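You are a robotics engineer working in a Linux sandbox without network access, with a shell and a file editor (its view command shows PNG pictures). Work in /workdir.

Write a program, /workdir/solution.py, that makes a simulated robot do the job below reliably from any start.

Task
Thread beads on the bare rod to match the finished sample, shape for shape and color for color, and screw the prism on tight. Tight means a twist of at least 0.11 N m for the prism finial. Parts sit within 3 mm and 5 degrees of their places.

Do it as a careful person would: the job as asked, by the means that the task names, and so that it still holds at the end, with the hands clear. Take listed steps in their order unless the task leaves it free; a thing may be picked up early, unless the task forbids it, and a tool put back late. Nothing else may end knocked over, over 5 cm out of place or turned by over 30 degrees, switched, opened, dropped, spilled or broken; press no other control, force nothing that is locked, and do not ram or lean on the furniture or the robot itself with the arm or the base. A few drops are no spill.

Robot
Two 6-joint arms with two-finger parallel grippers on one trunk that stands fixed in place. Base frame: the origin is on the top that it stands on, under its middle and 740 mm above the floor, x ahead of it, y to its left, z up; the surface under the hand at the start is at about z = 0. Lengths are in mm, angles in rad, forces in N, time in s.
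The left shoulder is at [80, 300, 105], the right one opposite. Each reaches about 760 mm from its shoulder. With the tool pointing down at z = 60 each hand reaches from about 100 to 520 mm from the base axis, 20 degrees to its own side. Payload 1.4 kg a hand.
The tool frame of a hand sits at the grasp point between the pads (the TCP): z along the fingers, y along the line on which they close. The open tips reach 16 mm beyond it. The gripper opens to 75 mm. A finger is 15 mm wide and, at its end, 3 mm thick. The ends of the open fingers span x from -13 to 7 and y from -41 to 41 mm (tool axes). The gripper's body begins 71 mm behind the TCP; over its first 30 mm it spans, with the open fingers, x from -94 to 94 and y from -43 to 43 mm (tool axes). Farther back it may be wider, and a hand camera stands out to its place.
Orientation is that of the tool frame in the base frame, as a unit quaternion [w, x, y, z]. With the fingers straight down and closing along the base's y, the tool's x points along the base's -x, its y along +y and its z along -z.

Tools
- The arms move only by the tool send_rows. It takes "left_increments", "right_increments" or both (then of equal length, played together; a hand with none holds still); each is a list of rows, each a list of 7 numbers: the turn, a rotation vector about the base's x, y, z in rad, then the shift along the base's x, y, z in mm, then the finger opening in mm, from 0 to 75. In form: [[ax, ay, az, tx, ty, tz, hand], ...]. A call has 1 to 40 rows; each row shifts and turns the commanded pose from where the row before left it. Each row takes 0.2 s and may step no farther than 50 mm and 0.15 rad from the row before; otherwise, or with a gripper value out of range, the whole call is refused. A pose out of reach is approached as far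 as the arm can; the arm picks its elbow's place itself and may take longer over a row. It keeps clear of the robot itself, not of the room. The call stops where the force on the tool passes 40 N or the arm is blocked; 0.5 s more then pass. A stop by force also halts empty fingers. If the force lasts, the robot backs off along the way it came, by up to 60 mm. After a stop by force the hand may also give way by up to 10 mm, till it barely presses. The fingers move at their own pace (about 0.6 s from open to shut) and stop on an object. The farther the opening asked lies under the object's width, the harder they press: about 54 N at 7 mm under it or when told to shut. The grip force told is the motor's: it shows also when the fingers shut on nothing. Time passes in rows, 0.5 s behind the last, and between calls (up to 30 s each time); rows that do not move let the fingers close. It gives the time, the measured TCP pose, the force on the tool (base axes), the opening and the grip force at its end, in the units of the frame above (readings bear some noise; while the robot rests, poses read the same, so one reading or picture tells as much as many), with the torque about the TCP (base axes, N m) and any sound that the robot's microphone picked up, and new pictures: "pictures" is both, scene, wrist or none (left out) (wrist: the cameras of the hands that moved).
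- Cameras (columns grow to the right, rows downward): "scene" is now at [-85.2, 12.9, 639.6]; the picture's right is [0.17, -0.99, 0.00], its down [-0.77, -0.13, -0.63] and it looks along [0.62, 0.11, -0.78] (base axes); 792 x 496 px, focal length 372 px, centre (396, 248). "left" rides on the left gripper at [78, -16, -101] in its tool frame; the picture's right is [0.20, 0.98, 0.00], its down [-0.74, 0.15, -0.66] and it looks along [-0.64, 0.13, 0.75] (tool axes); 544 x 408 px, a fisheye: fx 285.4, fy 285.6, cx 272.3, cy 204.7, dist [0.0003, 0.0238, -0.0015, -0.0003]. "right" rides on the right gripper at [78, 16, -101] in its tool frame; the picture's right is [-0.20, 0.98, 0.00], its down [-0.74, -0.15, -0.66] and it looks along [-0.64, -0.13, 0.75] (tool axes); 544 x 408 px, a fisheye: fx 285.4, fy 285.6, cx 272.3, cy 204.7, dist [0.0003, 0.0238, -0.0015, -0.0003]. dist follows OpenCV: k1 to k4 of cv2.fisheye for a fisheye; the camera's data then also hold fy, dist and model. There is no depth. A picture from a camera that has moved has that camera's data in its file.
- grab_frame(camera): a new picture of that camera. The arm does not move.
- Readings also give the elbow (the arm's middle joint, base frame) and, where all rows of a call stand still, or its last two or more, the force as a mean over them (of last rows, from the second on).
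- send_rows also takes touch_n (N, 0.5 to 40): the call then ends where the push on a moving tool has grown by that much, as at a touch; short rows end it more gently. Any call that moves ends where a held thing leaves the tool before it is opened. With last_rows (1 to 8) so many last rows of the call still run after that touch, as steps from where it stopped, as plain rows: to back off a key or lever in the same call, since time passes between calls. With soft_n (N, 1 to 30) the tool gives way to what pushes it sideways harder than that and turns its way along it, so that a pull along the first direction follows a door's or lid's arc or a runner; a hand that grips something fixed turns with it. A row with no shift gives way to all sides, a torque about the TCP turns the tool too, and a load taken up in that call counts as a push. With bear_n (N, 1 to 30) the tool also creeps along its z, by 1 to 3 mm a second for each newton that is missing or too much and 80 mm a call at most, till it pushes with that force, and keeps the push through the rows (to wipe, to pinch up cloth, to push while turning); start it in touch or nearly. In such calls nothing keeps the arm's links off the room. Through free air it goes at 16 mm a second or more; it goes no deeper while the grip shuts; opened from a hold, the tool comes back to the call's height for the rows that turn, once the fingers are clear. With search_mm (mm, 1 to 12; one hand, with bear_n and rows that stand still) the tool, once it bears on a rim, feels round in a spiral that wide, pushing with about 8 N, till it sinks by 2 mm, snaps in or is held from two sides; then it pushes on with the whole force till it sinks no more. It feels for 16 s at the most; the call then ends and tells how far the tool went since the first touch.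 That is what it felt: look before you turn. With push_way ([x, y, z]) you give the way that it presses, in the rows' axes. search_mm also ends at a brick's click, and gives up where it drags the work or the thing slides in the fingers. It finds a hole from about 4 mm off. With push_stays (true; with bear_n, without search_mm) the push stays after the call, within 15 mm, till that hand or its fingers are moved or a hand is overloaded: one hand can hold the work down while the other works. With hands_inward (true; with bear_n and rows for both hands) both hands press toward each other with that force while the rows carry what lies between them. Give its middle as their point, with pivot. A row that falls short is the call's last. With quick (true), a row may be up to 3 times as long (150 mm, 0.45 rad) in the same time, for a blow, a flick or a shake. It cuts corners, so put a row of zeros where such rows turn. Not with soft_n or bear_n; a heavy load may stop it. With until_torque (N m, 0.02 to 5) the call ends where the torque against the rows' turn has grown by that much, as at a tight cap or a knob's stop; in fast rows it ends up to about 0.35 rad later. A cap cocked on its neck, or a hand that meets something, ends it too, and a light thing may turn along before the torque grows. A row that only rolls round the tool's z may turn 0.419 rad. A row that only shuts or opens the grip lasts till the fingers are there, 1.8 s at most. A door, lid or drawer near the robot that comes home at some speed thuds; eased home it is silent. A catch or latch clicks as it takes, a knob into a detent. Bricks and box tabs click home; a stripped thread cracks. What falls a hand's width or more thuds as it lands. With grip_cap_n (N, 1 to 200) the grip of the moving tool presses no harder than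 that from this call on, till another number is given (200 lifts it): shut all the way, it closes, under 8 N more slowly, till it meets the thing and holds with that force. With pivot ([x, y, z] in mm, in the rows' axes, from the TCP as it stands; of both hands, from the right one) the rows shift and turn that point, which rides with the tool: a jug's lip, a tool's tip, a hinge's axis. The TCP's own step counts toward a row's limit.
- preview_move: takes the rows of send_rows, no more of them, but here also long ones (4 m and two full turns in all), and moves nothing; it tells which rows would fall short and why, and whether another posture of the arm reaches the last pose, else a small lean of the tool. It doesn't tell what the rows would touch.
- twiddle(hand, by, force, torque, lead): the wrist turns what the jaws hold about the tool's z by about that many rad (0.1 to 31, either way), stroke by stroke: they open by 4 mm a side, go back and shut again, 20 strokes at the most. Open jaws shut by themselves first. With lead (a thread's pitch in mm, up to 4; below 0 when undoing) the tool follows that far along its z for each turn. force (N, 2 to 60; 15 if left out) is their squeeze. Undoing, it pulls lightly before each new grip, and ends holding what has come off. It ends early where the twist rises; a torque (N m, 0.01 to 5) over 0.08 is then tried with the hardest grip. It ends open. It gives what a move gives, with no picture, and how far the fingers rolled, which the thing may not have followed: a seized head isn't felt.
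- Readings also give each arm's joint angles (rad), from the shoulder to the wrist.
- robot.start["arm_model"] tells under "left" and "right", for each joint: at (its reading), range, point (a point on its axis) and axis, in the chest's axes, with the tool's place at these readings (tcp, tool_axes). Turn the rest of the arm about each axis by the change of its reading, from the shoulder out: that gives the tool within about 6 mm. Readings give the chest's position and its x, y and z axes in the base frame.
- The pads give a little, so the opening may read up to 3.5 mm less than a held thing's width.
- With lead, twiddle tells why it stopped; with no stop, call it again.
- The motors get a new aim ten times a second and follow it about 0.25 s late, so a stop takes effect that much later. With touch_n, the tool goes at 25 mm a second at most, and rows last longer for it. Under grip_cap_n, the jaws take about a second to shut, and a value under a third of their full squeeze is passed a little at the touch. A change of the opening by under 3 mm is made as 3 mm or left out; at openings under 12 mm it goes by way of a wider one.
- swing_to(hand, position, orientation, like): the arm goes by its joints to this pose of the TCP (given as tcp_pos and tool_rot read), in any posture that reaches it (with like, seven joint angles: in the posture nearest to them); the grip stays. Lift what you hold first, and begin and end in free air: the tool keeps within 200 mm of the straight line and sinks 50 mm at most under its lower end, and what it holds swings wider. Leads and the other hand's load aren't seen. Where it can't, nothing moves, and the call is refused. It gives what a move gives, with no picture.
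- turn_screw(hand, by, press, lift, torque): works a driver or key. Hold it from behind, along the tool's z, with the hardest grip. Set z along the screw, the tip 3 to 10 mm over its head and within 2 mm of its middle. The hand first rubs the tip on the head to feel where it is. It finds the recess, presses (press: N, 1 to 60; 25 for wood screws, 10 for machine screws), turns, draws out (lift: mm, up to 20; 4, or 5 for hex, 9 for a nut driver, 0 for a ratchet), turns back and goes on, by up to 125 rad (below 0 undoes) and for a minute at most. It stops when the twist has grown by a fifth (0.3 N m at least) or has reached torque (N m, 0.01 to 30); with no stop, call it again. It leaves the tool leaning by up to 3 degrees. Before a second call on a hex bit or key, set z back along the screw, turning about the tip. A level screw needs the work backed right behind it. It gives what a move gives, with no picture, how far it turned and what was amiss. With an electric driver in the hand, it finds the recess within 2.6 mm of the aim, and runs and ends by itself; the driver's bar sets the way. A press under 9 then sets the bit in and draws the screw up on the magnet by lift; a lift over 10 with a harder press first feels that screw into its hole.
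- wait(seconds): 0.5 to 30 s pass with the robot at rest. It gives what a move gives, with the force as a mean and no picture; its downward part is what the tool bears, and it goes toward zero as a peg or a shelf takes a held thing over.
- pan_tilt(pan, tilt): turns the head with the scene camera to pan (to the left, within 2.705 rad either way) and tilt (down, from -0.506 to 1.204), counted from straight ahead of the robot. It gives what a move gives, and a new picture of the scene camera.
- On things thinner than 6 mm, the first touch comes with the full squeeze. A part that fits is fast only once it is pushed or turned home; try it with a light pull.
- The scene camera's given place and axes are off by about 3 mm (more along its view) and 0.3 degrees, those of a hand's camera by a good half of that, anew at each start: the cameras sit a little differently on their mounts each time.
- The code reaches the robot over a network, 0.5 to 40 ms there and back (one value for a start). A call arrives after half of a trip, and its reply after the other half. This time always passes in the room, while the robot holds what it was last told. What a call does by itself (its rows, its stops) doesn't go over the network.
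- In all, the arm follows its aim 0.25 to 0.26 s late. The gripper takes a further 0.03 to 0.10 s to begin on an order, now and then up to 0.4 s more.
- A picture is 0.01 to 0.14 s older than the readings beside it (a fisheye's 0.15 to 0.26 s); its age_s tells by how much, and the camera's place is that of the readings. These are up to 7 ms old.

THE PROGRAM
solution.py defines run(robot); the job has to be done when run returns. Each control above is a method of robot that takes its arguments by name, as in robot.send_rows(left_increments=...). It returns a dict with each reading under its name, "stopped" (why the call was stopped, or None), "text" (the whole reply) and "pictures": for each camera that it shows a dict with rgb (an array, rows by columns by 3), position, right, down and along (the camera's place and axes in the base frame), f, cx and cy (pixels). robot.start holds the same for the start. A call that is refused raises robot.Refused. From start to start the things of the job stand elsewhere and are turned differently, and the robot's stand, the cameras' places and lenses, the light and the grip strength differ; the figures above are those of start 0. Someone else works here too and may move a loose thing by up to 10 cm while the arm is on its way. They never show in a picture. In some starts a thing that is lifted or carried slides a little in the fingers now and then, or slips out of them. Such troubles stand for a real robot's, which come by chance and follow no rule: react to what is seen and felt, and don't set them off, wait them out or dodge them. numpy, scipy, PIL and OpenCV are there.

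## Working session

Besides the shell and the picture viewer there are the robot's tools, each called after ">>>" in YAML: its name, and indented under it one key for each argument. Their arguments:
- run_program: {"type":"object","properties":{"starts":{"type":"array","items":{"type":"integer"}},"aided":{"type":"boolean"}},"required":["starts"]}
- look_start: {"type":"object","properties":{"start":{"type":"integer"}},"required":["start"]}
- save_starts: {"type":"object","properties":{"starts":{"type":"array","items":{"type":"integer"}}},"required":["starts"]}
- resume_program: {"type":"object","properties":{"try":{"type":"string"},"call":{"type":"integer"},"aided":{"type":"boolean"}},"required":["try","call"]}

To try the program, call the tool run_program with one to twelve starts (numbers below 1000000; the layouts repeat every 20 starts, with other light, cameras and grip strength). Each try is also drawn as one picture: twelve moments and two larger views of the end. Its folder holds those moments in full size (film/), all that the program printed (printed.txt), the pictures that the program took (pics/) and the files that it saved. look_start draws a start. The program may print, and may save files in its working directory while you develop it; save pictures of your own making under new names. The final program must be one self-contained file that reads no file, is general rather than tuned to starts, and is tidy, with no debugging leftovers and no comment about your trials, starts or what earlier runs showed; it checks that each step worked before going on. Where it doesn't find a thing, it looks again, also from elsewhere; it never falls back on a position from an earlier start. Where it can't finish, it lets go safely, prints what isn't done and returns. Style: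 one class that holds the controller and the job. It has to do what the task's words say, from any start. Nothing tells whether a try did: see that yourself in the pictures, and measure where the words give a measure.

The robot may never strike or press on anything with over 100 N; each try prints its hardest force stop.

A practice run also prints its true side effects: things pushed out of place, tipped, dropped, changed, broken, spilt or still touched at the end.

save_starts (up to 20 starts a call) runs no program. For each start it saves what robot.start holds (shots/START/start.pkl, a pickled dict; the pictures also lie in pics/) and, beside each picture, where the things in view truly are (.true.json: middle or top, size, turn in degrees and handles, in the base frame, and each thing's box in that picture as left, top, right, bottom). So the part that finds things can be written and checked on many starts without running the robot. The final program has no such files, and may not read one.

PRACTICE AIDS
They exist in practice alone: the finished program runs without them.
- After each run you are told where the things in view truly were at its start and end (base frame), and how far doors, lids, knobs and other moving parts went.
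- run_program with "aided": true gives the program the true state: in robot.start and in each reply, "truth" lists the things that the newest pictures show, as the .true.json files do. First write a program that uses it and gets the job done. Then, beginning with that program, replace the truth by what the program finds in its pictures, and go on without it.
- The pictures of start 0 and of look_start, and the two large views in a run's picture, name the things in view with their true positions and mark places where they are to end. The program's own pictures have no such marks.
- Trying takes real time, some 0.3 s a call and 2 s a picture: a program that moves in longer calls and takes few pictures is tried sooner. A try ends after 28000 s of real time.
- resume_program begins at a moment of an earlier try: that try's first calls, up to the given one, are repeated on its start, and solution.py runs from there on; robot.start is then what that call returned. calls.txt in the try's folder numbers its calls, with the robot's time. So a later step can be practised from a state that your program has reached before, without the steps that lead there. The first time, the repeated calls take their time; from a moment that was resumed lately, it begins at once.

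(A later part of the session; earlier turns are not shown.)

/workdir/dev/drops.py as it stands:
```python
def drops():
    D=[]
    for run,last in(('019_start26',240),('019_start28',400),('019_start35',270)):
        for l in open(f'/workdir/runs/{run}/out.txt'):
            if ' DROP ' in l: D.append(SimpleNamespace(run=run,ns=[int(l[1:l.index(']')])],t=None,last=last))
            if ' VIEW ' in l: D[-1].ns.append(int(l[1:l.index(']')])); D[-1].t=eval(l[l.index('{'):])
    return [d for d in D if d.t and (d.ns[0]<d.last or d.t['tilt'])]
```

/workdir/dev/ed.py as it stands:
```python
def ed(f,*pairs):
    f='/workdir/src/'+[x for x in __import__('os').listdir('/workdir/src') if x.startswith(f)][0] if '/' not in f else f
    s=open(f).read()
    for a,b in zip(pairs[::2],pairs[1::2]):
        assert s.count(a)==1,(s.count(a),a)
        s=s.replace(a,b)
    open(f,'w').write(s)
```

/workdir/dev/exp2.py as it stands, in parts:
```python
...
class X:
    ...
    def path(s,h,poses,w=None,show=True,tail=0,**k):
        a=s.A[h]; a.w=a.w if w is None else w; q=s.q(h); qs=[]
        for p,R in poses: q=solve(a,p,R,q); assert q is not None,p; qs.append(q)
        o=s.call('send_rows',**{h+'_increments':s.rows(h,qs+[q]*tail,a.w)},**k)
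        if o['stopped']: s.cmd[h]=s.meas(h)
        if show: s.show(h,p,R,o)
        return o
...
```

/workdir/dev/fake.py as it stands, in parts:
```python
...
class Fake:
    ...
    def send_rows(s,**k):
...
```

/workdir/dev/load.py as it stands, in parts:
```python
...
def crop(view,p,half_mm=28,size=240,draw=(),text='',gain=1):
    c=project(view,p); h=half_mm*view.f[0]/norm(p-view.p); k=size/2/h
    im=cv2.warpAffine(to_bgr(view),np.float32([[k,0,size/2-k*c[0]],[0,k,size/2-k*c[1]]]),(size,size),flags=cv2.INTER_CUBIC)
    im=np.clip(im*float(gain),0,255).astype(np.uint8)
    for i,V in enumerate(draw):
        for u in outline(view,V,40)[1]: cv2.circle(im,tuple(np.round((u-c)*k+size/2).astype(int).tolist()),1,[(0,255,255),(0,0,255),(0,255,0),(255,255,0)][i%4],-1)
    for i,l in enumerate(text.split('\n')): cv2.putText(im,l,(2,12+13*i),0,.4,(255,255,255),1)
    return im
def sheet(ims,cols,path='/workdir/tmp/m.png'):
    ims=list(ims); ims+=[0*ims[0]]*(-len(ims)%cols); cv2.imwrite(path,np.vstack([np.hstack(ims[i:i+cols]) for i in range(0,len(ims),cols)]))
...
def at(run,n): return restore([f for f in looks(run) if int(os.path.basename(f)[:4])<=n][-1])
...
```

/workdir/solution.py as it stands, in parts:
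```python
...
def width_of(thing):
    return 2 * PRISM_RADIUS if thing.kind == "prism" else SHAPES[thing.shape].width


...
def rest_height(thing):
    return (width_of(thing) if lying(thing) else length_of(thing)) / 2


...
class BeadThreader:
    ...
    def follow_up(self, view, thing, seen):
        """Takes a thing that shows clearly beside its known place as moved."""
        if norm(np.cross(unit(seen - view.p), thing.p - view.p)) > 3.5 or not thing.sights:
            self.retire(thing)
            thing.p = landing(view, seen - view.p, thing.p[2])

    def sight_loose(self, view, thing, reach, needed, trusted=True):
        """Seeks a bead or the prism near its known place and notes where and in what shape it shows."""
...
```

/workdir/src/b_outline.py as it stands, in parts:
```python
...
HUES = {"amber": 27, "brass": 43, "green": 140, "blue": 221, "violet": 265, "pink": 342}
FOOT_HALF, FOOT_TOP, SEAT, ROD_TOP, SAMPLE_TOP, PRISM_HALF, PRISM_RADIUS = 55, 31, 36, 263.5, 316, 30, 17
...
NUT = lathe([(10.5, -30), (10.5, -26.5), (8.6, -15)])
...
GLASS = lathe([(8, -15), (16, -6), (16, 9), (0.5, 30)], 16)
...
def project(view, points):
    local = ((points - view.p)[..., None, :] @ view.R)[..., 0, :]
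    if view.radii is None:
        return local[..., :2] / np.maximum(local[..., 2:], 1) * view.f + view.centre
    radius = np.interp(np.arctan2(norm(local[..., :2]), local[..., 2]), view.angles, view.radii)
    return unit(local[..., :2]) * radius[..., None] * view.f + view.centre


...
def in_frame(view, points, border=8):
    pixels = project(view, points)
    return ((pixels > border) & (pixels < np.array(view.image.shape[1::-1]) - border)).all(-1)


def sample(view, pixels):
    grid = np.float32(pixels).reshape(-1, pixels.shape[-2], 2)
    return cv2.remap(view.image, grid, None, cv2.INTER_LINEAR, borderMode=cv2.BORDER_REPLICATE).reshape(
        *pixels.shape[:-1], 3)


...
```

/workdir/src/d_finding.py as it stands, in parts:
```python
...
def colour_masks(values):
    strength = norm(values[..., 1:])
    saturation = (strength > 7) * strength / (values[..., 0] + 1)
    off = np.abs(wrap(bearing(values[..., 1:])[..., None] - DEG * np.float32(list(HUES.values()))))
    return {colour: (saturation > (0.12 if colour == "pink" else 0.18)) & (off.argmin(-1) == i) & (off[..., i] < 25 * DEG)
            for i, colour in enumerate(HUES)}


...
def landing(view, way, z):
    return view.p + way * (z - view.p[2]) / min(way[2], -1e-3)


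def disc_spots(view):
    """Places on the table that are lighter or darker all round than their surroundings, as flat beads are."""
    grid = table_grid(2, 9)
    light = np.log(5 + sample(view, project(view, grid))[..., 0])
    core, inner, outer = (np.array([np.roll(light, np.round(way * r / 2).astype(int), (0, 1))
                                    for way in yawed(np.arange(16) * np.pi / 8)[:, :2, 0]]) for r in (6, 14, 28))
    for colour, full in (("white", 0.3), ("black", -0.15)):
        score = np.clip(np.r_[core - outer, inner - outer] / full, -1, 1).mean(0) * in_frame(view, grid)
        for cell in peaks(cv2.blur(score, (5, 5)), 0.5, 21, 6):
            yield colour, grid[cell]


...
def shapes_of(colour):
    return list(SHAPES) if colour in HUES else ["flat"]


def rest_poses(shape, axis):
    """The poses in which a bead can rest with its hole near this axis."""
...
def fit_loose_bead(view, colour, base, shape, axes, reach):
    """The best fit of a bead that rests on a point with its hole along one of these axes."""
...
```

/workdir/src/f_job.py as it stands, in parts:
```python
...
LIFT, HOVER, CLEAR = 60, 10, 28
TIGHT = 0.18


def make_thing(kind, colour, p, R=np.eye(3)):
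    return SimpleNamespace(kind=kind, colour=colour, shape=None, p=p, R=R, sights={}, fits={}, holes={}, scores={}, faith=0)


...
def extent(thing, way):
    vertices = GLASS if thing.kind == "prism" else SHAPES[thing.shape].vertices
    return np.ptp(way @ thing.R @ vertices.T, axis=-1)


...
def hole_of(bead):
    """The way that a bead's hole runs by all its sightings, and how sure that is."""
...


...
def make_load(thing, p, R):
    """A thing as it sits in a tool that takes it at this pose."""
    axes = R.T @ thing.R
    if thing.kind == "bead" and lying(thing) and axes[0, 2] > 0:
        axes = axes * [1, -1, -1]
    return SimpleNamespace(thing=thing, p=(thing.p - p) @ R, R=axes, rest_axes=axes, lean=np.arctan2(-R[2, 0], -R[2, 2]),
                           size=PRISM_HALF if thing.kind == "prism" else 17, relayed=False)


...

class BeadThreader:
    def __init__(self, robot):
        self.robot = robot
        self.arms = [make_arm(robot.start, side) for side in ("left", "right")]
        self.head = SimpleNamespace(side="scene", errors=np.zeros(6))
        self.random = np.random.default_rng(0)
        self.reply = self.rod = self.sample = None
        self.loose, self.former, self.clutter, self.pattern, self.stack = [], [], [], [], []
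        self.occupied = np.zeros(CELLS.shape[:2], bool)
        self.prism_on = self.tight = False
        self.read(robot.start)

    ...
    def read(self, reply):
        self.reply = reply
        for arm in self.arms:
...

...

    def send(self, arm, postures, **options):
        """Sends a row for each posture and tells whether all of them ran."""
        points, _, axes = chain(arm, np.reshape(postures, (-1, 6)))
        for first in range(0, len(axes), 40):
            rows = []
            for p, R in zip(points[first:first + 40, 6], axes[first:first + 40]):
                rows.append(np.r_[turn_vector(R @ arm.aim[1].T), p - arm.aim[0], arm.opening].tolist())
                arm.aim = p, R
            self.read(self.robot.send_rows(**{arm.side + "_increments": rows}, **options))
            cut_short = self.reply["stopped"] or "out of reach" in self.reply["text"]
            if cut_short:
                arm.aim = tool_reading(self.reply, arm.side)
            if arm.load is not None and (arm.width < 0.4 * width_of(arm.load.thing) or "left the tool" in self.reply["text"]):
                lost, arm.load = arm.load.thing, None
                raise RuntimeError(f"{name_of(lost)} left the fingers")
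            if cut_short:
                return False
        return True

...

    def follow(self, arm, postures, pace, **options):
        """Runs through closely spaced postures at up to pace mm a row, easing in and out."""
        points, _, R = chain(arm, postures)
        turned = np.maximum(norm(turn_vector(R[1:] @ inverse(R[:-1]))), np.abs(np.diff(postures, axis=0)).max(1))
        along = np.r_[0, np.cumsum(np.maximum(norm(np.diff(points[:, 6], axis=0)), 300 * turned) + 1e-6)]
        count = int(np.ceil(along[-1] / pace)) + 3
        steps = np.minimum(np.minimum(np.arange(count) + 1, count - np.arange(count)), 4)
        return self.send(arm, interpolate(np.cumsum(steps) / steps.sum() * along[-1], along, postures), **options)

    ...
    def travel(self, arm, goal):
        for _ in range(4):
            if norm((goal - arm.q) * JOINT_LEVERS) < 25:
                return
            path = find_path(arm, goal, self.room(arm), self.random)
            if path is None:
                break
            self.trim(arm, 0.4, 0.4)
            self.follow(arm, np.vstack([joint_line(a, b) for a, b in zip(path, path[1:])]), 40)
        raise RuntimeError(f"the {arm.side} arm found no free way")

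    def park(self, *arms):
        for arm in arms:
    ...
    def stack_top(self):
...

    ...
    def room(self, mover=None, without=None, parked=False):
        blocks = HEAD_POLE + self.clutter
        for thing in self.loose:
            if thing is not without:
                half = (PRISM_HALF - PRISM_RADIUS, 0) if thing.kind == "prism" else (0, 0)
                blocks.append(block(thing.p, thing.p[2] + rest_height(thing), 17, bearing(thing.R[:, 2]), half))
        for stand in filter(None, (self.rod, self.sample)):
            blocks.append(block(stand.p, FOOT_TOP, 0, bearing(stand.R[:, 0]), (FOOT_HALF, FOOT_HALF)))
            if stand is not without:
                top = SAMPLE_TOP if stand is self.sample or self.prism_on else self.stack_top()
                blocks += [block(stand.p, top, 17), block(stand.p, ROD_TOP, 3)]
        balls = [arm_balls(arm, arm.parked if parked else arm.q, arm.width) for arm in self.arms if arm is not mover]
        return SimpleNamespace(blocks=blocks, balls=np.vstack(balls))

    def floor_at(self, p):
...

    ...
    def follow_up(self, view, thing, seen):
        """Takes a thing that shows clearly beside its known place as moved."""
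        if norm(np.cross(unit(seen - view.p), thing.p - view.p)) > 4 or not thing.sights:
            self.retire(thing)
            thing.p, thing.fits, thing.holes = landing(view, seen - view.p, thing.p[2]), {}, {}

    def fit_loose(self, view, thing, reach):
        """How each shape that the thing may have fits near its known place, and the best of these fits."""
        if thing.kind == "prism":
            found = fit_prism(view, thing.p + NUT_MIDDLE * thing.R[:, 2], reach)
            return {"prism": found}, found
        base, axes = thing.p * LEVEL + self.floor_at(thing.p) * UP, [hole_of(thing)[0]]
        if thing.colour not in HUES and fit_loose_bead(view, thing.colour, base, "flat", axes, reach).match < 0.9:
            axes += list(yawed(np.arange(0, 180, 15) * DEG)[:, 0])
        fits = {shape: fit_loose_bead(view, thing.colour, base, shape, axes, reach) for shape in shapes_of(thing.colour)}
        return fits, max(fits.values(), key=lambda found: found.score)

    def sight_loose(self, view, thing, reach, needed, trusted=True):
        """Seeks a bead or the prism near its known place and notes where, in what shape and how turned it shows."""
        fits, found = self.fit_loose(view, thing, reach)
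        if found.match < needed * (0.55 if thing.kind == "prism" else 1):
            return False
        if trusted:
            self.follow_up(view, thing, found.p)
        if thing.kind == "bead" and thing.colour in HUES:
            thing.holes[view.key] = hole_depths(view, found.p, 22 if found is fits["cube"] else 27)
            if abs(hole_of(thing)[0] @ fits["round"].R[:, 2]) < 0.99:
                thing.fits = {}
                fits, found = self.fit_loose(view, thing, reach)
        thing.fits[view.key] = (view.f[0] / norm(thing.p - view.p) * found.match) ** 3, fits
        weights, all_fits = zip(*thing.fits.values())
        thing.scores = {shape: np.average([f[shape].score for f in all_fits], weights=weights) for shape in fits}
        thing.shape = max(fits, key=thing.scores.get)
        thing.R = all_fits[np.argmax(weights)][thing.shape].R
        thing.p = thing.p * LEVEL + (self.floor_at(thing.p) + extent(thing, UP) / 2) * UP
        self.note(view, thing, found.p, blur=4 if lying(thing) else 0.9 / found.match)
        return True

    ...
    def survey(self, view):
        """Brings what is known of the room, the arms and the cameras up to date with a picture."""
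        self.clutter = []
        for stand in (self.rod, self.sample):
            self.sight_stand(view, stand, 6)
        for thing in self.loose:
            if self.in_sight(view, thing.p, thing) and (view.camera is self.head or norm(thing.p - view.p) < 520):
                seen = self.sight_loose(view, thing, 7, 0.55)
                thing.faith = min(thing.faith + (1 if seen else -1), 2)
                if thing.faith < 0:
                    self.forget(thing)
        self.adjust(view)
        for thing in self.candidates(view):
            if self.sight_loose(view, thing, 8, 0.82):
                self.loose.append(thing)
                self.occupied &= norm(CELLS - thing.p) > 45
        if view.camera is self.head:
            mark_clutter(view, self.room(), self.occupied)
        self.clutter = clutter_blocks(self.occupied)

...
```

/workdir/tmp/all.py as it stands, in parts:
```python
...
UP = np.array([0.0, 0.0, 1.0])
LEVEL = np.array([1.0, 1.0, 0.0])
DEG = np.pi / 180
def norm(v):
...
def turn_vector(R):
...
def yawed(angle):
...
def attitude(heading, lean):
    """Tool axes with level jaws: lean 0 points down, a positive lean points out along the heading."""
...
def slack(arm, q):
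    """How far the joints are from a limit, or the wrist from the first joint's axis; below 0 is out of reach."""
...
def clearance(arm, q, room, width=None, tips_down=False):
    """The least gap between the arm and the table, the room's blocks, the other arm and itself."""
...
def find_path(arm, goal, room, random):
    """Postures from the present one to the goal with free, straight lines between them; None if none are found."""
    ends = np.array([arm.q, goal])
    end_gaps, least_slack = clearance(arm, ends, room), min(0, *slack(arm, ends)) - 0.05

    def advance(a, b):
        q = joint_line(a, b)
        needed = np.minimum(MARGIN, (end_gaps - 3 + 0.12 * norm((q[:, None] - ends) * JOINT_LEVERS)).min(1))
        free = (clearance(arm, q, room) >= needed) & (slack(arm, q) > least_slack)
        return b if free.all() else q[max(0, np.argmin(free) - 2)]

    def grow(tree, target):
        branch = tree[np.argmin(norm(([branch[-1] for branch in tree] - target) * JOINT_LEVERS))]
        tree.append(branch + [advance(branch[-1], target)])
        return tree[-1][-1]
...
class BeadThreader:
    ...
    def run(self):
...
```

View /workdir/start0/pics/000_scene.png

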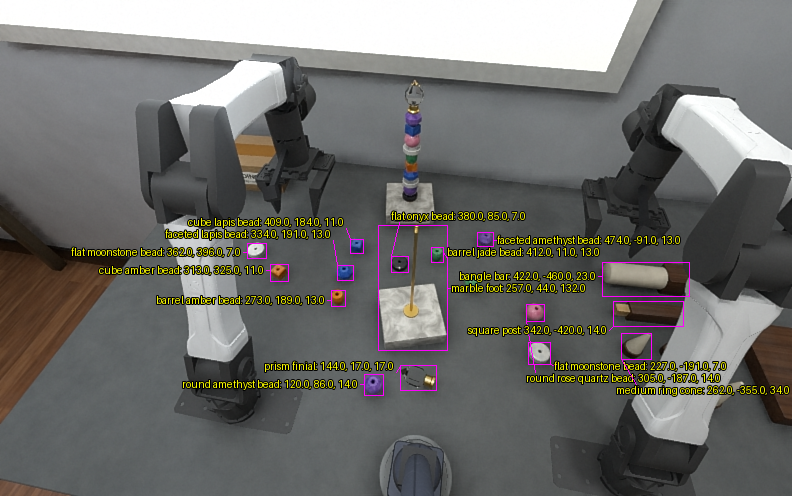

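```bash
cd /workdir && python3 tmp/v2.py; grep -n "MOUNTED\|calls" runs/017_start0/out.txt
```

```text
26 155 cube  90    7 | 0.92 cube 0.75 t  6 h  -6 e0.2 | 0.61 cube 0.70 t 84 h  96 e0.5 | 0.88 cube 0.69 t 90 h  99 e0.7 | 0.92 cube 0.75 t 90 h  99 e0.7 98
26 211 barr  93   37 | 0.70 cube 0.54 t  6 h -24 e0.2 | - | - | - -102
26 238 barr   0 -104 | 0.84 barr 0.73 t  6 h 150 e0.7 | 0.81 barr 0.70 t  6 h 114 e1.5 | 0.93 barr 0.78 t  6 h 147 e1.9 | 0.63 barr 0.76 t  6 h 138 e2.3 31
26 266 roun  94  155 | 0.99 roun 0.93 t  6 h-147 e0.7 | 0.95 roun 0.89 t  6 h-147 e1.7 | 0.98 roun 0.89 t  3 h 144 e2.6 | 0.97 roun 0.88 t  3 h 144 e3.6 177
26 292 face  51  -77 | 0.82 roun 0.59 t 54 h-177 e0.3 | 0.91 face 0.75 t 54 h-177 e0.3 | 0.70 face 0.68 t 48 h 180 e1.1 | 0.86 face 0.70 t 48 h 177 e2.0 178
28 155 cube  90   18 | 0.88 cube 0.68 t  6 h  27 e0.3 | 0.55 cube 0.67 t 84 h 114 e0.3 | 0.93 cube 0.73 t 84 h 114 e0.3 | 0.91 cube 0.73 t 81 h 105 e0.8 107
28 225 barr  90   30 | 0.59 face 0.45 t  3 h -27 e0.2 | 0.60 barr 0.63 t 81 h 120 e0.7 | 0.95 barr 0.72 t 81 h 120 e0.7 | 0.96 barr 0.80 t 81 h 120 e0.7 120
28 252 roun   0 -121 | 0.97 roun 0.89 t  3 h-108 e1.0 | 0.96 roun 0.85 t  3 h 153 e1.9 | 0.95 roun 0.84 t  3 h  57 e2.7 | 0.96 roun 0.85 t  3 h  57 e3.7 -85
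28 276 cube  90    2 | 0.79 barr 0.58 t  3 h -99 e0.3 | 0.61 cube 0.70 t 87 h  90 e0.4 | 0.79 cube 0.65 t 90 h -90 e0.3 | 0.90 cube 0.68 t 90 h -90 e0.3 -88
28 300 face  90 -158 | 0.88 roun 0.68 t  6 h  99 e0.2 | 0.56 face 0.66 t 81 h 117 e0.6 | 0.95 face 0.73 t 81 h 117 e0.6 | 0.94 face 0.76 t 81 h 117 e0.6 112
28 341 face 129   -7 | 0.96 roun 0.84 t 45 h-159 e0.2 | 0.88 face 0.74 t 45 h-150 e1.2 | 0.94 face 0.79 t 45 h-153 e1.4 | 0.79 face 0.77 t 45 h-153 e2.4 -155
35 149 cube  90 -159 | 0.87 cube 0.70 t  6 h-117 e0.2 | 0.55 cube 0.76 t 84 h 102 e0.4 | 0.86 cube 0.71 t 84 h 102 e0.4 | 0.88 cube 0.72 t 81 h 111 e0.7 113
35 180 barr   0  -94 | 0.98 barr 0.91 t  6 h 159 e0.4 | 0.93 barr 0.82 t  6 h 159 e1.4 | 0.91 barr 0.82 t  6 h-141 e1.9 | 0.97 barr 0.84 t  6 h-177 e2.1 0
35 204 roun 180    9 | 0.99 roun 0.94 t  3 h 156 e0.7 | 0.89 roun 0.84 t  3 h-141 e1.6 | 0.98 roun 0.89 t  3 h-141 e2.5 | 0.97 roun 0.90 t  3 h-141 e3.5 -177
35 249 face  90   -1 | 0.88 roun 0.70 t  6 h-138 e0.2 | 0.70 face 0.82 t 84 h -87 e0.7 | 0.93 face 0.80 t 84 h -87 e0.7 | 0.92 face 0.80 t 84 h -90 e1.2 -91
13 86 flat  90 -111 | 0.96 flat 0.84 t  0 h   0 e0.2 | 0.60 flat 0.59 t  0 h   0 e0.2 | - | - -27
40:[105] MOUNTED 1
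67:[162] MOUNTED 2
82:[196] MOUNTED 3
97:[235] MOUNTED 4
112:[267] MOUNTED 5
184:calls 354 real 511 cpu 64
```

```bash
cd /workdir && cat > tmp/v3.py <<'E'
exec(open('dev/load.py').read()); exec(open('dev/drops.py').read())
D=[d for d in drops() if d.ns[0]==211]+[SimpleNamespace(run='017_start13',ns=[86,102,106,113],t=dict(name='flat onyx',centre=[195,72,17],tilt=90,yaw=-111))]
ims=[]
for d in D:
    print(d.t)
    for n in d.ns:
        j,(v,)=at(d.run,n); c=np.array(d.t['centre'],float)
        print(n,[ (t['centre'],t.get('tilt')) for k in j.T if k.startswith(d.t['name']) for t in j.T[k]])
        ims.append(crop(v,c,40,240,text=f'{n} {v.camera.side}',gain=1.3))
sheet(ims,4)
E
python3 tmp/v3.py
```

```text
{'name': 'barrel amber bead', 'centre': [129.0, -134.0, 12.0], 'size': [26.0, 26.0, 26.0], 'yaw': 37.0, 'tilt': 93, 'foot_top_z': [-6.0, 29.0]}
211 [([129.0, -134.0, 12.0], 93)]
214 [([129.0, -134.0, 12.0], 93)]
217 [([129.0, -134.0, 12.0], 93)]
220 [([129.0, -134.0, 12.0], 93)]
{'name': 'flat onyx', 'centre': [195, 72, 17], 'tilt': 90, 'yaw': -111}
86 [([198.0, 72.0, 17.0], 90)]
102 [([198.0, 72.0, 17.0], 90)]
106 [([198.0, 72.0, 17.0], 90)]
113 [([198.0, 72.0, 17.0], 90)]
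```

View /workdir/tmp/m.png

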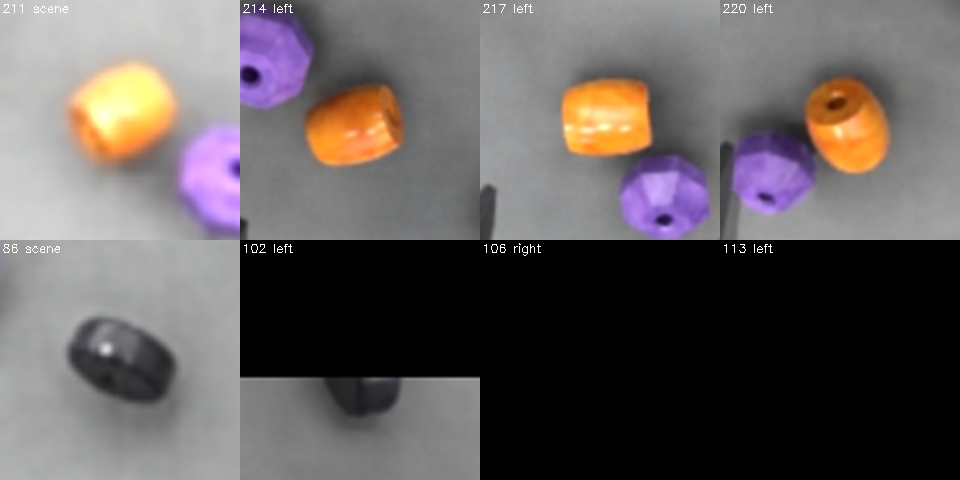

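```bash
cd /workdir && cat dev/e7.py dev/e8.py; for r in 010_start0 011_start0 012_start0 013_start0; do echo "## $r"; ls runs/$r | tr '\n' ' '; tail -c 900 runs/$r/printed.txt; done; grep -h TEXT runs/017_*/out.txt | cut -c1-200 | head -20
```

```text
def run(robot):
    x=X(robot,0); rad=np.radians; h='right'
    name='prism finial'
    f=np.array([257,43.5,290.5])+[-1.5,-1,0]
    def pose(a): 
        R=attitude(rad(a),rad(60)); return f-R[:,2]*4,R
    x.A[h].w=70; a=5
    for k in range(14):
        x.path(h,[pose(b) for b in np.linspace(a,105,15)[1:]],show=False); x.grip(h,0,grip_cap_n=200)
        for a in range(80,4,-25):
            o=x.path(h,[pose(b) for b in np.linspace(a+25,a,6)[1:]]); x.tr(name,'marble foot')
            if abs(x.T['marble foot']['yaw']+73)>10 or o['stopped']: break
        x.grip(h,70)
        if abs(x.T['marble foot']['yaw']+73)>10 or o['stopped']: break
    x.call('grab_frame',camera='right')
def run(robot):
    n={257:0,320:1,330:9,347:13}[int([t for t in robot.start['truth'] if t['name']=='marble foot'][0]['centre'][0])]
    x=X(robot,n); rad=np.radians; rng=np.random.default_rng(1)
    h='right'; R=attitude(rad(20),rad(40)); c=np.array([400,-200,285.])
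    x.move(h,[380,-250,170],R); x.move(h,c,R)
    sg=np.array([1,.7,1,1,-1,1])
    for mode,amps,rep in [('none',[],1),('a',[12,10,8.5,7,6,5,4,3],1),('b',[20,17,14,12,10,8,6,4],1),('c',[9,7.5,6,5,4,3],2),('d',list(np.linspace(14,2,16)),1)]:
        E=[];E2=[]
        for k in range(8):
            p=c+rng.uniform(-3,3,3); q=solve(x.A[h],p,R,x.q(h))
            qs=[q+sg*a*(-1)**i/1e3 for i,a in enumerate(amps) for _ in range(rep)]+[q]
            x.call('send_rows',right_increments=x.rows(h,qs,75)); E.append(x.meas(h)[0]-x.cmd[h][0])
            qs=[solve(x.A[h],p-[0,0,z],R,q)+sg*(amps[len(amps)//2] if amps else 0)*(-1)**(i//rep)/1e3 for i,z in enumerate(np.linspace(.5,4,8))]+[solve(x.A[h],p-[0,0,4],R,q)]
            x.call('send_rows',right_increments=x.rows(h,qs,75)); E2.append(x.meas(h)[0]-x.cmd[h][0]-E[-1])
        np.set_printoptions(precision=2); P(mode,np.mean(E,0),np.std(E,0),'descent',np.mean(E2,0),np.std(E2,0))
    x.call('grab_frame',camera='right')
    s=np.array(x.T['finished sample']['centre']) if 'finished sample' in x.T else np.array([553,89,158.])
    for hd,z,phi in [(75,215,58),(65,120,58),(55,165,58)]:
        u=np.array([np.cos(rad(hd)),np.sin(rad(hd)),0])
        x.move(h,s*[1,1,0]-75*u+[0,0,z],attitude(rad(hd),rad(phi)),pictures='wrist',tail=2)
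        if n: break
## 010_start0
calls.txt film film.png log.pkl out.txt pics printed.txt solution.py Traceback (most recent call last):
  File "<frozen runpy>", line 203, in _run_module_as_main
  File "<frozen runpy>", line 88, in _run_code
  File "solution.py", line 171, in run
    x.path(h,[pose(b) for b in np.linspace(55,5,11)[1:]]); x.tr(name,'marble foot'); a=5
    ~~~~~~^^^^^^^^^^^^^^^^^^^^^^^^^^^^^^^^^^^^^^^^^^^^^^^
  File "solution.py", line 133, in path
    o=s.call('send_rows',**{h+'_increments':s.rows(h,qs+[q]*tail,a.w)},**k)
  File "solution.py", line 113, in call
    o=getattr(s.r,n)(**k); s.rec(n,k,o)
           ~~~~~~~~~~~~^^
Refused: row 1 steps farther than a row can; nothing moved
## 011_start0
calls.txt film film.png log.pkl out.txt pics printed.txt solution.py ## 012_start0
calls.txt film film.png log.pkl out.txt pics printed.txt solution.py ## 013_start0
calls.txt film film.png log.pkl out.txt pics printed.txt solution.py   [100] TEXT ['heard: thud']
  [157] TEXT ['heard: thud']
  [191] TEXT ['heard: thud']
  [230] TEXT ['heard: thud']
  [262] TEXT ['heard: thud']
  [108] TEXT ['heard: thud']
  [140] TEXT ['heard: thud']
  [175] TEXT ['heard: thud']
  [212] TEXT ['heard: thud']
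  [83] TEXT ['stopped in row 6 (right hand): the held thing left the tool; the commanded pose is now the measured one']
```

```bash
cd /workdir && tail -22 runs/012_start0/out.txt | cut -c1-220; echo; head -12 runs/012_start0/out.txt | cut -c1-220
```

```text
105 r to [253.3  40.3 294. ] err [ 0.4 -0.4  0.1] [ 0.3 -0.3  0.6] F [1.3, 2.4, 0.9] [-0.11, 0.01, 0.0] w 31.6 54.0 
       [([257.0, 43.0, 285.0], 111.0, 0), ([257.0, 43.0, 132.0], -73.0, 0)]
106 r to [253.1  40.6 294. ] err [ 0.4 -0.3 -0. ] [ 0.1 -0.2  0.6] F [-0.3, -0.3, -1.7] [-0.04, -0.21, 0.01] w 31.6 54.5 
       [([257.0, 43.0, 285.0], 106.0, 0), ([257.0, 43.0, 132.0], -73.0, 0)]
107 r to [252.8  40.8 294. ] err [ 0.3 -0.3  0.1] [ 0.4 -0.4  0.6] F [1.0, 0.4, -0.2] [-0.13, 0.03, 0.03] w 31.6 54.1 
       [([257.0, 43.0, 285.0], 101.0, 0), ([257.0, 43.0, 132.0], -73.0, 0)]
108 r to [252.7  41.  294. ] err [ 0.5 -0.5  0.1] [ 0.1 -0.3  0.4] F [-0.3, -0.6, 0.2] [0.04, 0.01, 0.01] w 31.6 54.0 
       [([257.0, 43.0, 285.0], 96.0, 0), ([257.0, 43.0, 132.0], -73.0, 0)]
109 r to [252.5  41.3 294. ] err [ 0.3 -0.4  0.1] [ 0.2 -0.3  0.7] F [-0.3, 0.7, -0.1] [-0.14, -0.15, -0.01] w 31.6 53.9 
       [([257.0, 43.0, 285.0], 92.0, 0), ([257.0, 43.0, 132.0], -73.0, 0)]
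110 r to [252.4  41.5 294. ] err [ 0.8 -0.7  0.1] [ 0.2 -0.2  0.3] F [-0.4, 0.1, 0.4] [-0.1, -0.11, 0.01] w 31.6 53.9 
       [([257.0, 43.0, 285.0], 86.0, 0), ([257.0, 43.0, 132.0], -73.0, 0)]
111 r to [252.2  41.8 294. ] err [ 0.4 -0.6  0.3] [ 0.2 -0.2  0.5] F [-1.0, -0.3, 1.0] [-0.09, -0.1, -0.04] w 31.6 53.8 
       [([257.0, 43.0, 285.0], 82.0, 0), ([257.0, 43.0, 132.0], -73.0, 0)]
112 r to [252.2  42.1 294. ] err [ 0.8 -0.7  0.2] [-0.  -0.1  0.2] F [-0.7, -1.5, -1.1] [-0.01, -0.13, -0.02] w 31.6 53.6 
       [([257.0, 43.0, 285.0], 76.0, 0), ([257.0, 43.0, 132.0], -73.0, 0)]
113 r to [252.1  42.4 294. ] err [ 0.8 -0.9  0.2] [ 0.  -0.1  0.2] F [-1.0, -0.7, -0.6] [-0.02, -0.14, -0.01] w 31.6 54.2 
       [([257.0, 43.0, 285.0], 71.0, 0), ([257.0, 43.0, 132.0], -73.0, 0)]
114 r to [252.   42.7 294. ] err [ 0.4 -0.8  0.1] [ 0.1 -0.1  0.4] F [0.8, 0.8, -0.5] [-0.1, 0.04, 0.03] w 31.6 53.8 
       [([257.0, 43.0, 285.0], 67.0, 0), ([257.0, 43.0, 132.0], -73.0, 0)]
115 grip 69.7 0.0 [0.4, -0.8, -0.7]
       [([257.0, 43.0, 285.0], 67.0, 0), ([257.0, 43.0, 132.0], -73.0, 0)]

2 grip 32.8 54.4 [0.3, 1.3, -0.2]
3 r to [256.1  39.6 294. ] err [0.6 0.1 0.6] [ 0.4 -0.1  0.6] F [1.0, 1.5, 0.2] [-0.01, -0.04, 0.02] w 32.8 54.4 
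       [([257.0, 44.0, 286.0], -161.0, 0), ([257.0, 44.0, 132.0], -73.0, 0)]
4 r to [255.8  39.5 294. ] err [ 0.7 -0.   0.7] [0.4 0.  0.6] F [0.4, 2.2, -1.3] [0.0, -0.09, -0.02] w 32.8 54.0 
       [([257.0, 44.0, 286.0], -166.0, 0), ([257.0, 44.0, 132.0], -73.0, 0)]
5 r to [255.5  39.5 294. ] err [ 0.4 -0.3  0.7] [ 0.6 -0.   0.3] F [1.2, 1.8, 0.9] [-0.19, 0.04, 0.02] w 32.8 53.9 
       [([257.0, 43.0, 286.0], -172.0, 0), ([257.0, 43.0, 132.0], -73.0, 0)]
6 r to [255.2  39.5 294. ] err [0.4 0.3 0.4] [ 0.5 -0.1  0.5] F [0.0, 0.6, 0.2] [-0.04, -0.1, -0.02] w 32.8 53.9 
       [([257.0, 44.0, 286.0], -176.0, 0), ([257.0, 44.0, 132.0], -73.0, 0)]
7 r to [254.9  39.6 294. ] err [0.2 0.3 0.5] [ 0.6 -0.   0.7] F [-0.1, 2.2, 0.9] [-0.1, -0.08, 0.03] w 32.8 53.9 
       [([257.0, 44.0, 286.0], 179.0, 0), ([257.0, 44.0, 132.0], -73.0, 0)]
8 r to [254.6  39.7 294. ] err [0.6 0.5 0.5] [ 0.5 -0.1  0.9] F [0.4, -1.6, 0.7] [0.12, -0.19, 0.04] w 32.8 54.9 
```

```bash
cd /workdir && python3 - <<'E'
import re
for run in('011_start0','012_start0'):
    L=open(f'runs/{run}/out.txt').read().split('\n'); out=[]
    for a,b in zip(L,L[1:]):
        m=re.search(r'\[[-\d.]+, [-\d.]+, ([-\d.]+)\] w ([\d.]+)',a)
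        if m and b.strip().startswith('[('):
            t=eval(b); out.append(f"{t[0][1]:.0f}/{t[1][1]:.0f}:{m.group(1)}")
        elif 'grip' in a: out.append('|')
    print(run,' '.join(out[-75:] if run[2]=='1' else out))
E
```

```text
011_start0 | -76/-73:-0.01 -80/-73:0.01 -82/-73:-0.01 -85/-73:-0.01 -88/-73:0.02 -92/-73:0.01 -94/-73:0.03 -97/-73:0.03 -100/-73:0.06 -104/-73:-0.03 -107/-73:0.0 -110/-73:0.0 -113/-73:0.0 -115/-73:0.0 -119/-73:0.04 -122/-73:0.01 -125/-73:0.04 -128/-73:0.0 -130/-73:-0.01 -133/-73:-0.02 -136/-73:0.02 -139/-73:0.0 -142/-73:0.01 -145/-73:0.06 -148/-73:0.0 -151/-73:0.02 -154/-73:0.02 -157/-73:0.02 |
012_start0 | -161/-73:0.02 -166/-73:-0.02 -172/-73:0.02 -176/-73:-0.02 179/-73:0.03 174/-73:0.04 169/-73:0.01 163/-73:0.03 159/-73:0.04 154/-73:0.05 149/-73:0.05 144/-73:0.02 139/-73:0.02 134/-73:0.03 129/-73:0.02 124/-73:0.03 119/-73:0.03 114/-73:0.01 109/-73:-0.04 104/-73:-0.03 | | 99/-73:-0.07 95/-73:0.05 89/-73:-0.01 84/-73:0.0 80/-73:0.06 75/-73:0.04 70/-73:0.05 64/-73:0.01 60/-73:0.02 54/-73:0.01 49/-73:0.03 45/-73:0.04 40/-73:0.01 34/-73:-0.01 29/-73:0.02 24/-73:0.02 19/-73:0.02 14/-73:0.05 9/-73:0.02 5/-73:0.03 | | 0/-73:0.01 -5/-73:0.0 -10/-73:0.02 -15/-73:0.03 -20/-73:0.05 -25/-73:0.04 -30/-73:0.03 -35/-73:0.02 -40/-73:0.01 -45/-73:0.05 -50/-73:0.03 -55/-73:0.03 -60/-73:-0.03 -64/-73:0.07 -70/-73:0.01 -75/-73:0.05 -80/-73:0.05 -85/-73:0.04 -90/-73:-0.01 -95/-73:0.05 | | -100/-73:-0.01 -105/-73:0.01 -109/-73:0.03 -115/-73:0.04 -120/-73:0.03 -124/-73:-0.02 -130/-73:0.03 -135/-73:0.0 -140/-73:0.0 -145/-73:0.05 -150/-73:0.0 -155/-73:0.02 -160/-73:0.02 -165/-73:0.03 -170/-73:0.02 -175/-73:0.01 180/-73:-0.01 175/-73:0.02 170/-73:0.0 165/-73:0.02 | | 161/-73:0.02 156/-73:0.0 151/-73:-0.03 146/-73:0.03 141/-73:0.05 136/-73:-0.02 131/-73:0.02 126/-73:0.01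 121/-73:0.08 116/-73:0.05 111/-73:0.0 106/-73:0.01 101/-73:0.03 96/-73:0.01 92/-73:-0.01 86/-73:0.01 82/-73:-0.04 76/-73:-0.02 71/-73:-0.01 67/-73:0.03 |
```

```bash
cd /workdir && python3 - <<'E'
import re
for run in('013_start0',):
    L=open(f'runs/{run}/out.txt').read().split('\n'); out=[]
    for a,b in zip(L,L[1:]):
        m=re.search(r'\[[-\d.]+, [-\d.]+, ([-\d.]+)\] w ([\d.]+)',a)
        if m and b.strip().startswith('[('):
            t=eval(b); out.append(f"{t[0][0][2]:.0f} {t[0][1]:.0f}/{t[1][1]:.0f}:{m.group(1)}")
        elif 'grip' in a: out.append('|')
    print(run,' '.join(out))
E
tail -12 runs/013_start0/out.txt
```

```text
013_start0 | 285 43/-73:0.03 285 17/-73:0.0 285 -8/-73:0.05 285 -33/-73:0.03 | | 285 -58/-73:0.03 285 -83/-73:0.04 284 -107/-73:0.1 284 -132/-84:0.29 |
       [([257.0, 43.0, 285.0], -33.0, 0), ([257.0, 43.0, 132.0], -73.0, 0)]
7 grip 69.7 0.1 [-0.2, -0.6, -0.6]
9 grip 33.0 54.2 [0.4, 2.7, -0.4]
10 r to [254.9  39.1 292.5] err [ 0.7  1.6 -2. ] [ 0.1  0.1 -0.1] F [0.3, -0.7, 0.0] [0.26, -0.1, 0.03] w 33.0 53.8 
       [([257.0, 43.0, 285.0], -58.0, 0), ([257.0, 43.0, 132.0], -73.0, 0)]
11 r to [253.5  39.7 292.5] err [ 1.8  0.5 -1.9] [ 0.2  0.1 -0.2] F [1.5, 2.4, -0.2] [-0.1, 0.0, 0.04] w 33.0 54.1 
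       [([257.0, 43.0, 285.0], -83.0, 0), ([257.0, 43.0, 132.0], -73.0, 0)]
12 r to [252.5  40.8 292.5] err [ 1.4  0.5 -2.2] [0.2 0.2 0. ] F [0.0, -1.5, -0.9] [0.07, -0.14, 0.1] w 33.0 53.8 
       [([257.0, 43.0, 284.0], -107.0, 0), ([257.0, 43.0, 132.0], -73.0, 0)]
13 r to [252.   42.2 292.5] err [-0.6  3.1 -2.2] [0.3 0.4 0.4] F [1.2, -1.6, -2.9] [0.09, -0.04, 0.29] w 33.0 54.3 
       [([255.0, 46.0, 284.0], -132.0, 0), ([255.0, 46.0, 132.0], -84.0, 0)]
14 grip 70.0 0.1 [0.3, 0.1, -1.4]
```

```bash
cd /workdir && cp -r src tmp/src_bak1 && cat > tmp/e1.py <<'E'
exec(open('dev/ed.py').read())
ed('c_', '''    end_gaps, least_slack = clearance(arm, ends, room), min(0, *slack(arm, ends)) - 0.05
''','''    end_gaps, least_slack = clearance(arm, ends, room), min(0, *slack(arm, ends)) - 0.05
    if end_gaps[1] < -3 or slack(arm, goal) < -0.03:
        return None
''')
ed('f_',
'''TIGHT = 0.18
''','''SEATING_TWIST, TIGHT_TWIST, AIMED_TWIST = 0.07, 0.14, 0.2
''',
'''sights={}, fits={}, holes={}, scores={}, faith=0)''','''sights={}, fits={}, holes={}, scores={},
                           examined=[], faith=0)''',
'''    vertices = GLASS if thing.kind == "prism" else''','''    vertices = np.vstack([NUT, GLASS]) if thing.kind == "prism" else''',
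'''                           size=PRISM_HALF if thing.kind == "prism" else 17, relayed=False)''',
'''                           size=PRISM_HALF if thing.kind == "prism" else 17, width=extent(thing, R[:, 1]),
                           tries=2 * (abs(axes[1, 2]) < 0.1))''',
'''class BeadThreader:''','''def pose_on_prism(middle, heading, lean):
    R = attitude(heading, lean)
    return middle + 5 * UP - 4 * R[..., 2], R


class BeadThreader:''',
'''self.loose, self.former, self.clutter, self.pattern, self.stack = [], [], [], [], []''','''self.loose, self.former, self.clutter, self.pattern, self.stack, self.failed = [], [], [], [], [], []''',
'''self.prism_on = self.tight = False''','''self.combed = self.tight = False''',
'''        for first in range(0, len(axes), 40):
            rows = []
            for p, R in zip(points[first:first + 40, 6], axes[first:first + 40]):
                rows.append(np.r_[turn_vector(R @ arm.aim[1].T), p - arm.aim[0], arm.opening].tolist())
                arm.aim = p, R
            self.read(self.robot.send_rows(**{arm.side + "_increments": rows}, **options))
''','''        rows = []
        for p, R in zip(points[:, 6], axes):
            step = np.r_[turn_vector(R @ arm.aim[1].T), p - arm.aim[0]]
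            parts = 1 + int(max(norm(step[:3]) / 0.149, norm(step[3:]) / 49))
            rows += [np.r_[step / parts, arm.opening].tolist()] * parts
            arm.aim = p, R
        for first in range(0, len(rows), 40):
            self.read(self.robot.send_rows(**{arm.side + "_increments": rows[first:first + 40]}))
''',
'''def send(self, arm, postures, **options):''','''def send(self, arm, postures):''',
'''def follow(self, arm, postures, pace, **options):''','''def follow(self, arm, postures, pace):''',
'''along, postures), **options)''','''along, postures))''',
'''0.4 * width_of(arm.load.thing)''','''0.4 * arm.load.width''',
'''zip(path, path[1:])]), 40)
''','''zip(path, path[1:])]), 40)
            if self.reply["stopped"]:
                break
''',
'''thing.p[2] + rest_height(thing), 17''','''thing.p[2] + extent(thing, UP) / 2, 17''',
'''                top = SAMPLE_TOP if stand is self.sample or self.prism_on else self.stack_top()
''','''                top = SAMPLE_TOP if stand is self.sample else self.stack_top()
''',
'''            thing.p, thing.fits, thing.holes = landing(view, seen - view.p, thing.p[2]), {}, {}
''','''            thing.p = landing(view, seen - view.p, thing.p[2])
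            thing.fits, thing.holes, thing.examined = {}, {}, []
''',
'''        base, axes = thing.p * LEVEL + self.floor_at(thing.p) * UP, [hole_of(thing)[0]]
        if thing.colour not in HUES and fit_loose_bead(view, thing.colour, base, "flat", axes, reach).match < 0.9:
            axes += list(yawed(np.arange(0, 180, 15) * DEG)[:, 0])
        fits = {shape: fit_loose_bead(view, thing.colour, base, shape, axes, reach) for shape in shapes_of(thing.colour)}
        return fits, max(fits.values(), key=lambda found: found.score)
''','''        base, (hole, evidence) = thing.p * LEVEL + self.floor_at(thing.p) * UP, hole_of(thing)
        for axes in ([hole], [hole, *yawed(np.arange(0, 180, 15) * DEG)[:, 0]]):
            fits = {shape: fit_loose_bead(view, thing.colour, base, shape, axes, reach) for shape in shapes_of(thing.colour)}
            best = max(fits.values(), key=lambda found: found.score)
            if evidence > 0.6 or best.match > (0.75 if thing.colour in HUES else 0.9):
                break
        return fits, best
''',
'''            if abs(hole_of(thing)[0] @ fits["round"].R[:, 2]) < 0.99:
''','''            if abs(rest_poses("round", hole_of(thing)[0])[0, :, 2] @ rest_poses("round", before)[0, :, 2]) < 0.99:
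''',
'''        if trusted:
            self.follow_up(view, thing, found.p)
        if thing.kind''','''        before = hole_of(thing)[0]
        if trusted:
            self.follow_up(view, thing, found.p)
        if thing.kind''',
'''            if self.sight_loose(view, thing, 8, 0.82):
''','''            if self.sight_loose(view, thing, 8, 0.72 if thing.kind == "bead" and thing.colour in HUES else 0.82):
''')
ed('d_','''    light = np.log(5 + sample(view, project(view, grid))[..., 0])
    core,''','''    values = sample(view, project(view, grid))
    light, plain = np.log(5 + values[..., 0]), cv2.blur(np.float32(sum(colour_masks(values).values())), (9, 9)) < 0.4
    core,''','''.mean(0) * in_frame(view, grid)
''','''.mean(0) * (plain & in_frame(view, grid))
''')
E
python3 tmp/e1.py && python3 tmp/v2.py
```

```text
26 155 cube  90    7 | 0.92 cube 0.75 t  6 h  -6 e0.2 | 0.89 cube 0.70 t 81 h  99 e0.5 | 0.88 cube 0.69 t 90 h 102 e0.6 | 0.92 cube 0.77 t 90 h 102 e0.6 98
26 211 barr  93   37 | 0.98 barr 0.92 t  6 h -39 e0.2 | 0.91 barr 0.72 t  6 h -69 e0.2 | 0.83 barr 0.69 t  6 h -21 e0.1 | 0.99 barr 0.94 t 78 h 117 e0.6 121
26 238 barr   0 -104 | 0.84 barr 0.73 t  6 h 150 e0.7 | 0.81 barr 0.70 t  6 h 114 e1.5 | 0.93 barr 0.78 t  6 h 147 e1.9 | 0.63 barr 0.76 t  6 h 138 e2.3 31
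26 266 roun  94  155 | 0.99 roun 0.93 t  6 h-147 e0.7 | 0.95 roun 0.89 t  6 h-147 e1.7 | 0.98 roun 0.89 t  3 h 144 e2.6 | 0.97 roun 0.88 t  3 h 144 e3.6 177
26 292 face  51  -77 | 0.82 roun 0.59 t 54 h-177 e0.3 | 0.91 face 0.75 t 54 h-177 e0.3 | 0.70 face 0.68 t 48 h 180 e1.1 | 0.86 face 0.70 t 48 h 177 e2.0 178
28 155 cube  90   18 | 0.88 cube 0.68 t  6 h  27 e0.3 | 0.86 cube 0.67 t 81 h 105 e0.3 | 0.94 cube 0.74 t 81 h 105 e0.3 | 0.91 cube 0.74 t 81 h 105 e0.8 107
28 225 barr  90   30 | 0.98 barr 0.92 t  3 h -27 e0.2 | 0.81 barr 0.64 t 84 h 117 e0.6 | 0.95 barr 0.73 t 84 h 117 e0.6 | 0.97 barr 0.80 t 84 h 117 e0.6 120
28 252 roun   0 -121 | 0.97 roun 0.89 t  3 h-108 e1.0 | 0.96 roun 0.85 t  3 h 153 e1.9 | 0.95 roun 0.84 t  3 h  57 e2.7 | 0.96 roun 0.85 t  3 h  57 e3.7 -85
28 276 cube  90    2 | 0.79 barr 0.58 t  3 h -99 e0.3 | 0.89 cube 0.70 t 84 h  90 e0.4 | 0.79 cube 0.65 t 81 h  96 e0.3 | 0.91 cube 0.68 t 81 h  96 e0.3 92
28 300 face  90 -158 | 0.88 roun 0.68 t  6 h  99 e0.2 | 0.87 face 0.66 t 78 h 117 e0.6 | 0.95 face 0.73 t 78 h 117 e0.6 | 0.94 face 0.76 t 78 h 117 e0.6 112
28 341 face 129   -7 | 0.96 roun 0.84 t 45 h-159 e0.2 | 0.88 face 0.74 t 45 h-150 e1.2 | 0.94 face 0.79 t 45 h-153 e1.4 | 0.79 face 0.77 t 45 h-153 e2.4 -155
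35 149 cube  90 -159 | 0.87 cube 0.70 t  6 h-117 e0.2 | 0.93 cube 0.76 t 84 h 105 e0.4 | 0.85 cube 0.70 t 84 h 105 e0.4 | 0.87 cube 0.71 t 81 h 111 e0.8 112
35 180 barr   0  -94 | 0.98 barr 0.91 t  6 h 159 e0.4 | 0.93 barr 0.82 t  6 h 159 e1.4 | 0.91 barr 0.82 t  6 h-141 e1.9 | 0.97 barr 0.84 t  6 h-177 e2.1 0
35 204 roun 180    9 | 0.99 roun 0.94 t  3 h 156 e0.7 | 0.89 roun 0.84 t  3 h-141 e1.6 | 0.98 roun 0.89 t  3 h-141 e2.5 | 0.97 roun 0.90 t  3 h-141 e3.5 -177
35 249 face  90   -1 | 0.88 roun 0.70 t  6 h-138 e0.2 | 0.94 face 0.82 t 84 h -87 e0.7 | 0.93 face 0.80 t 84 h -87 e0.7 | 0.92 face 0.80 t 84 h -90 e1.1 -91
13 86 flat  90 -111 | 0.96 flat 0.84 t  0 h   0 e0.2 | 0.60 flat 0.59 t  0 h   0 e0.2 | - | - -27
```

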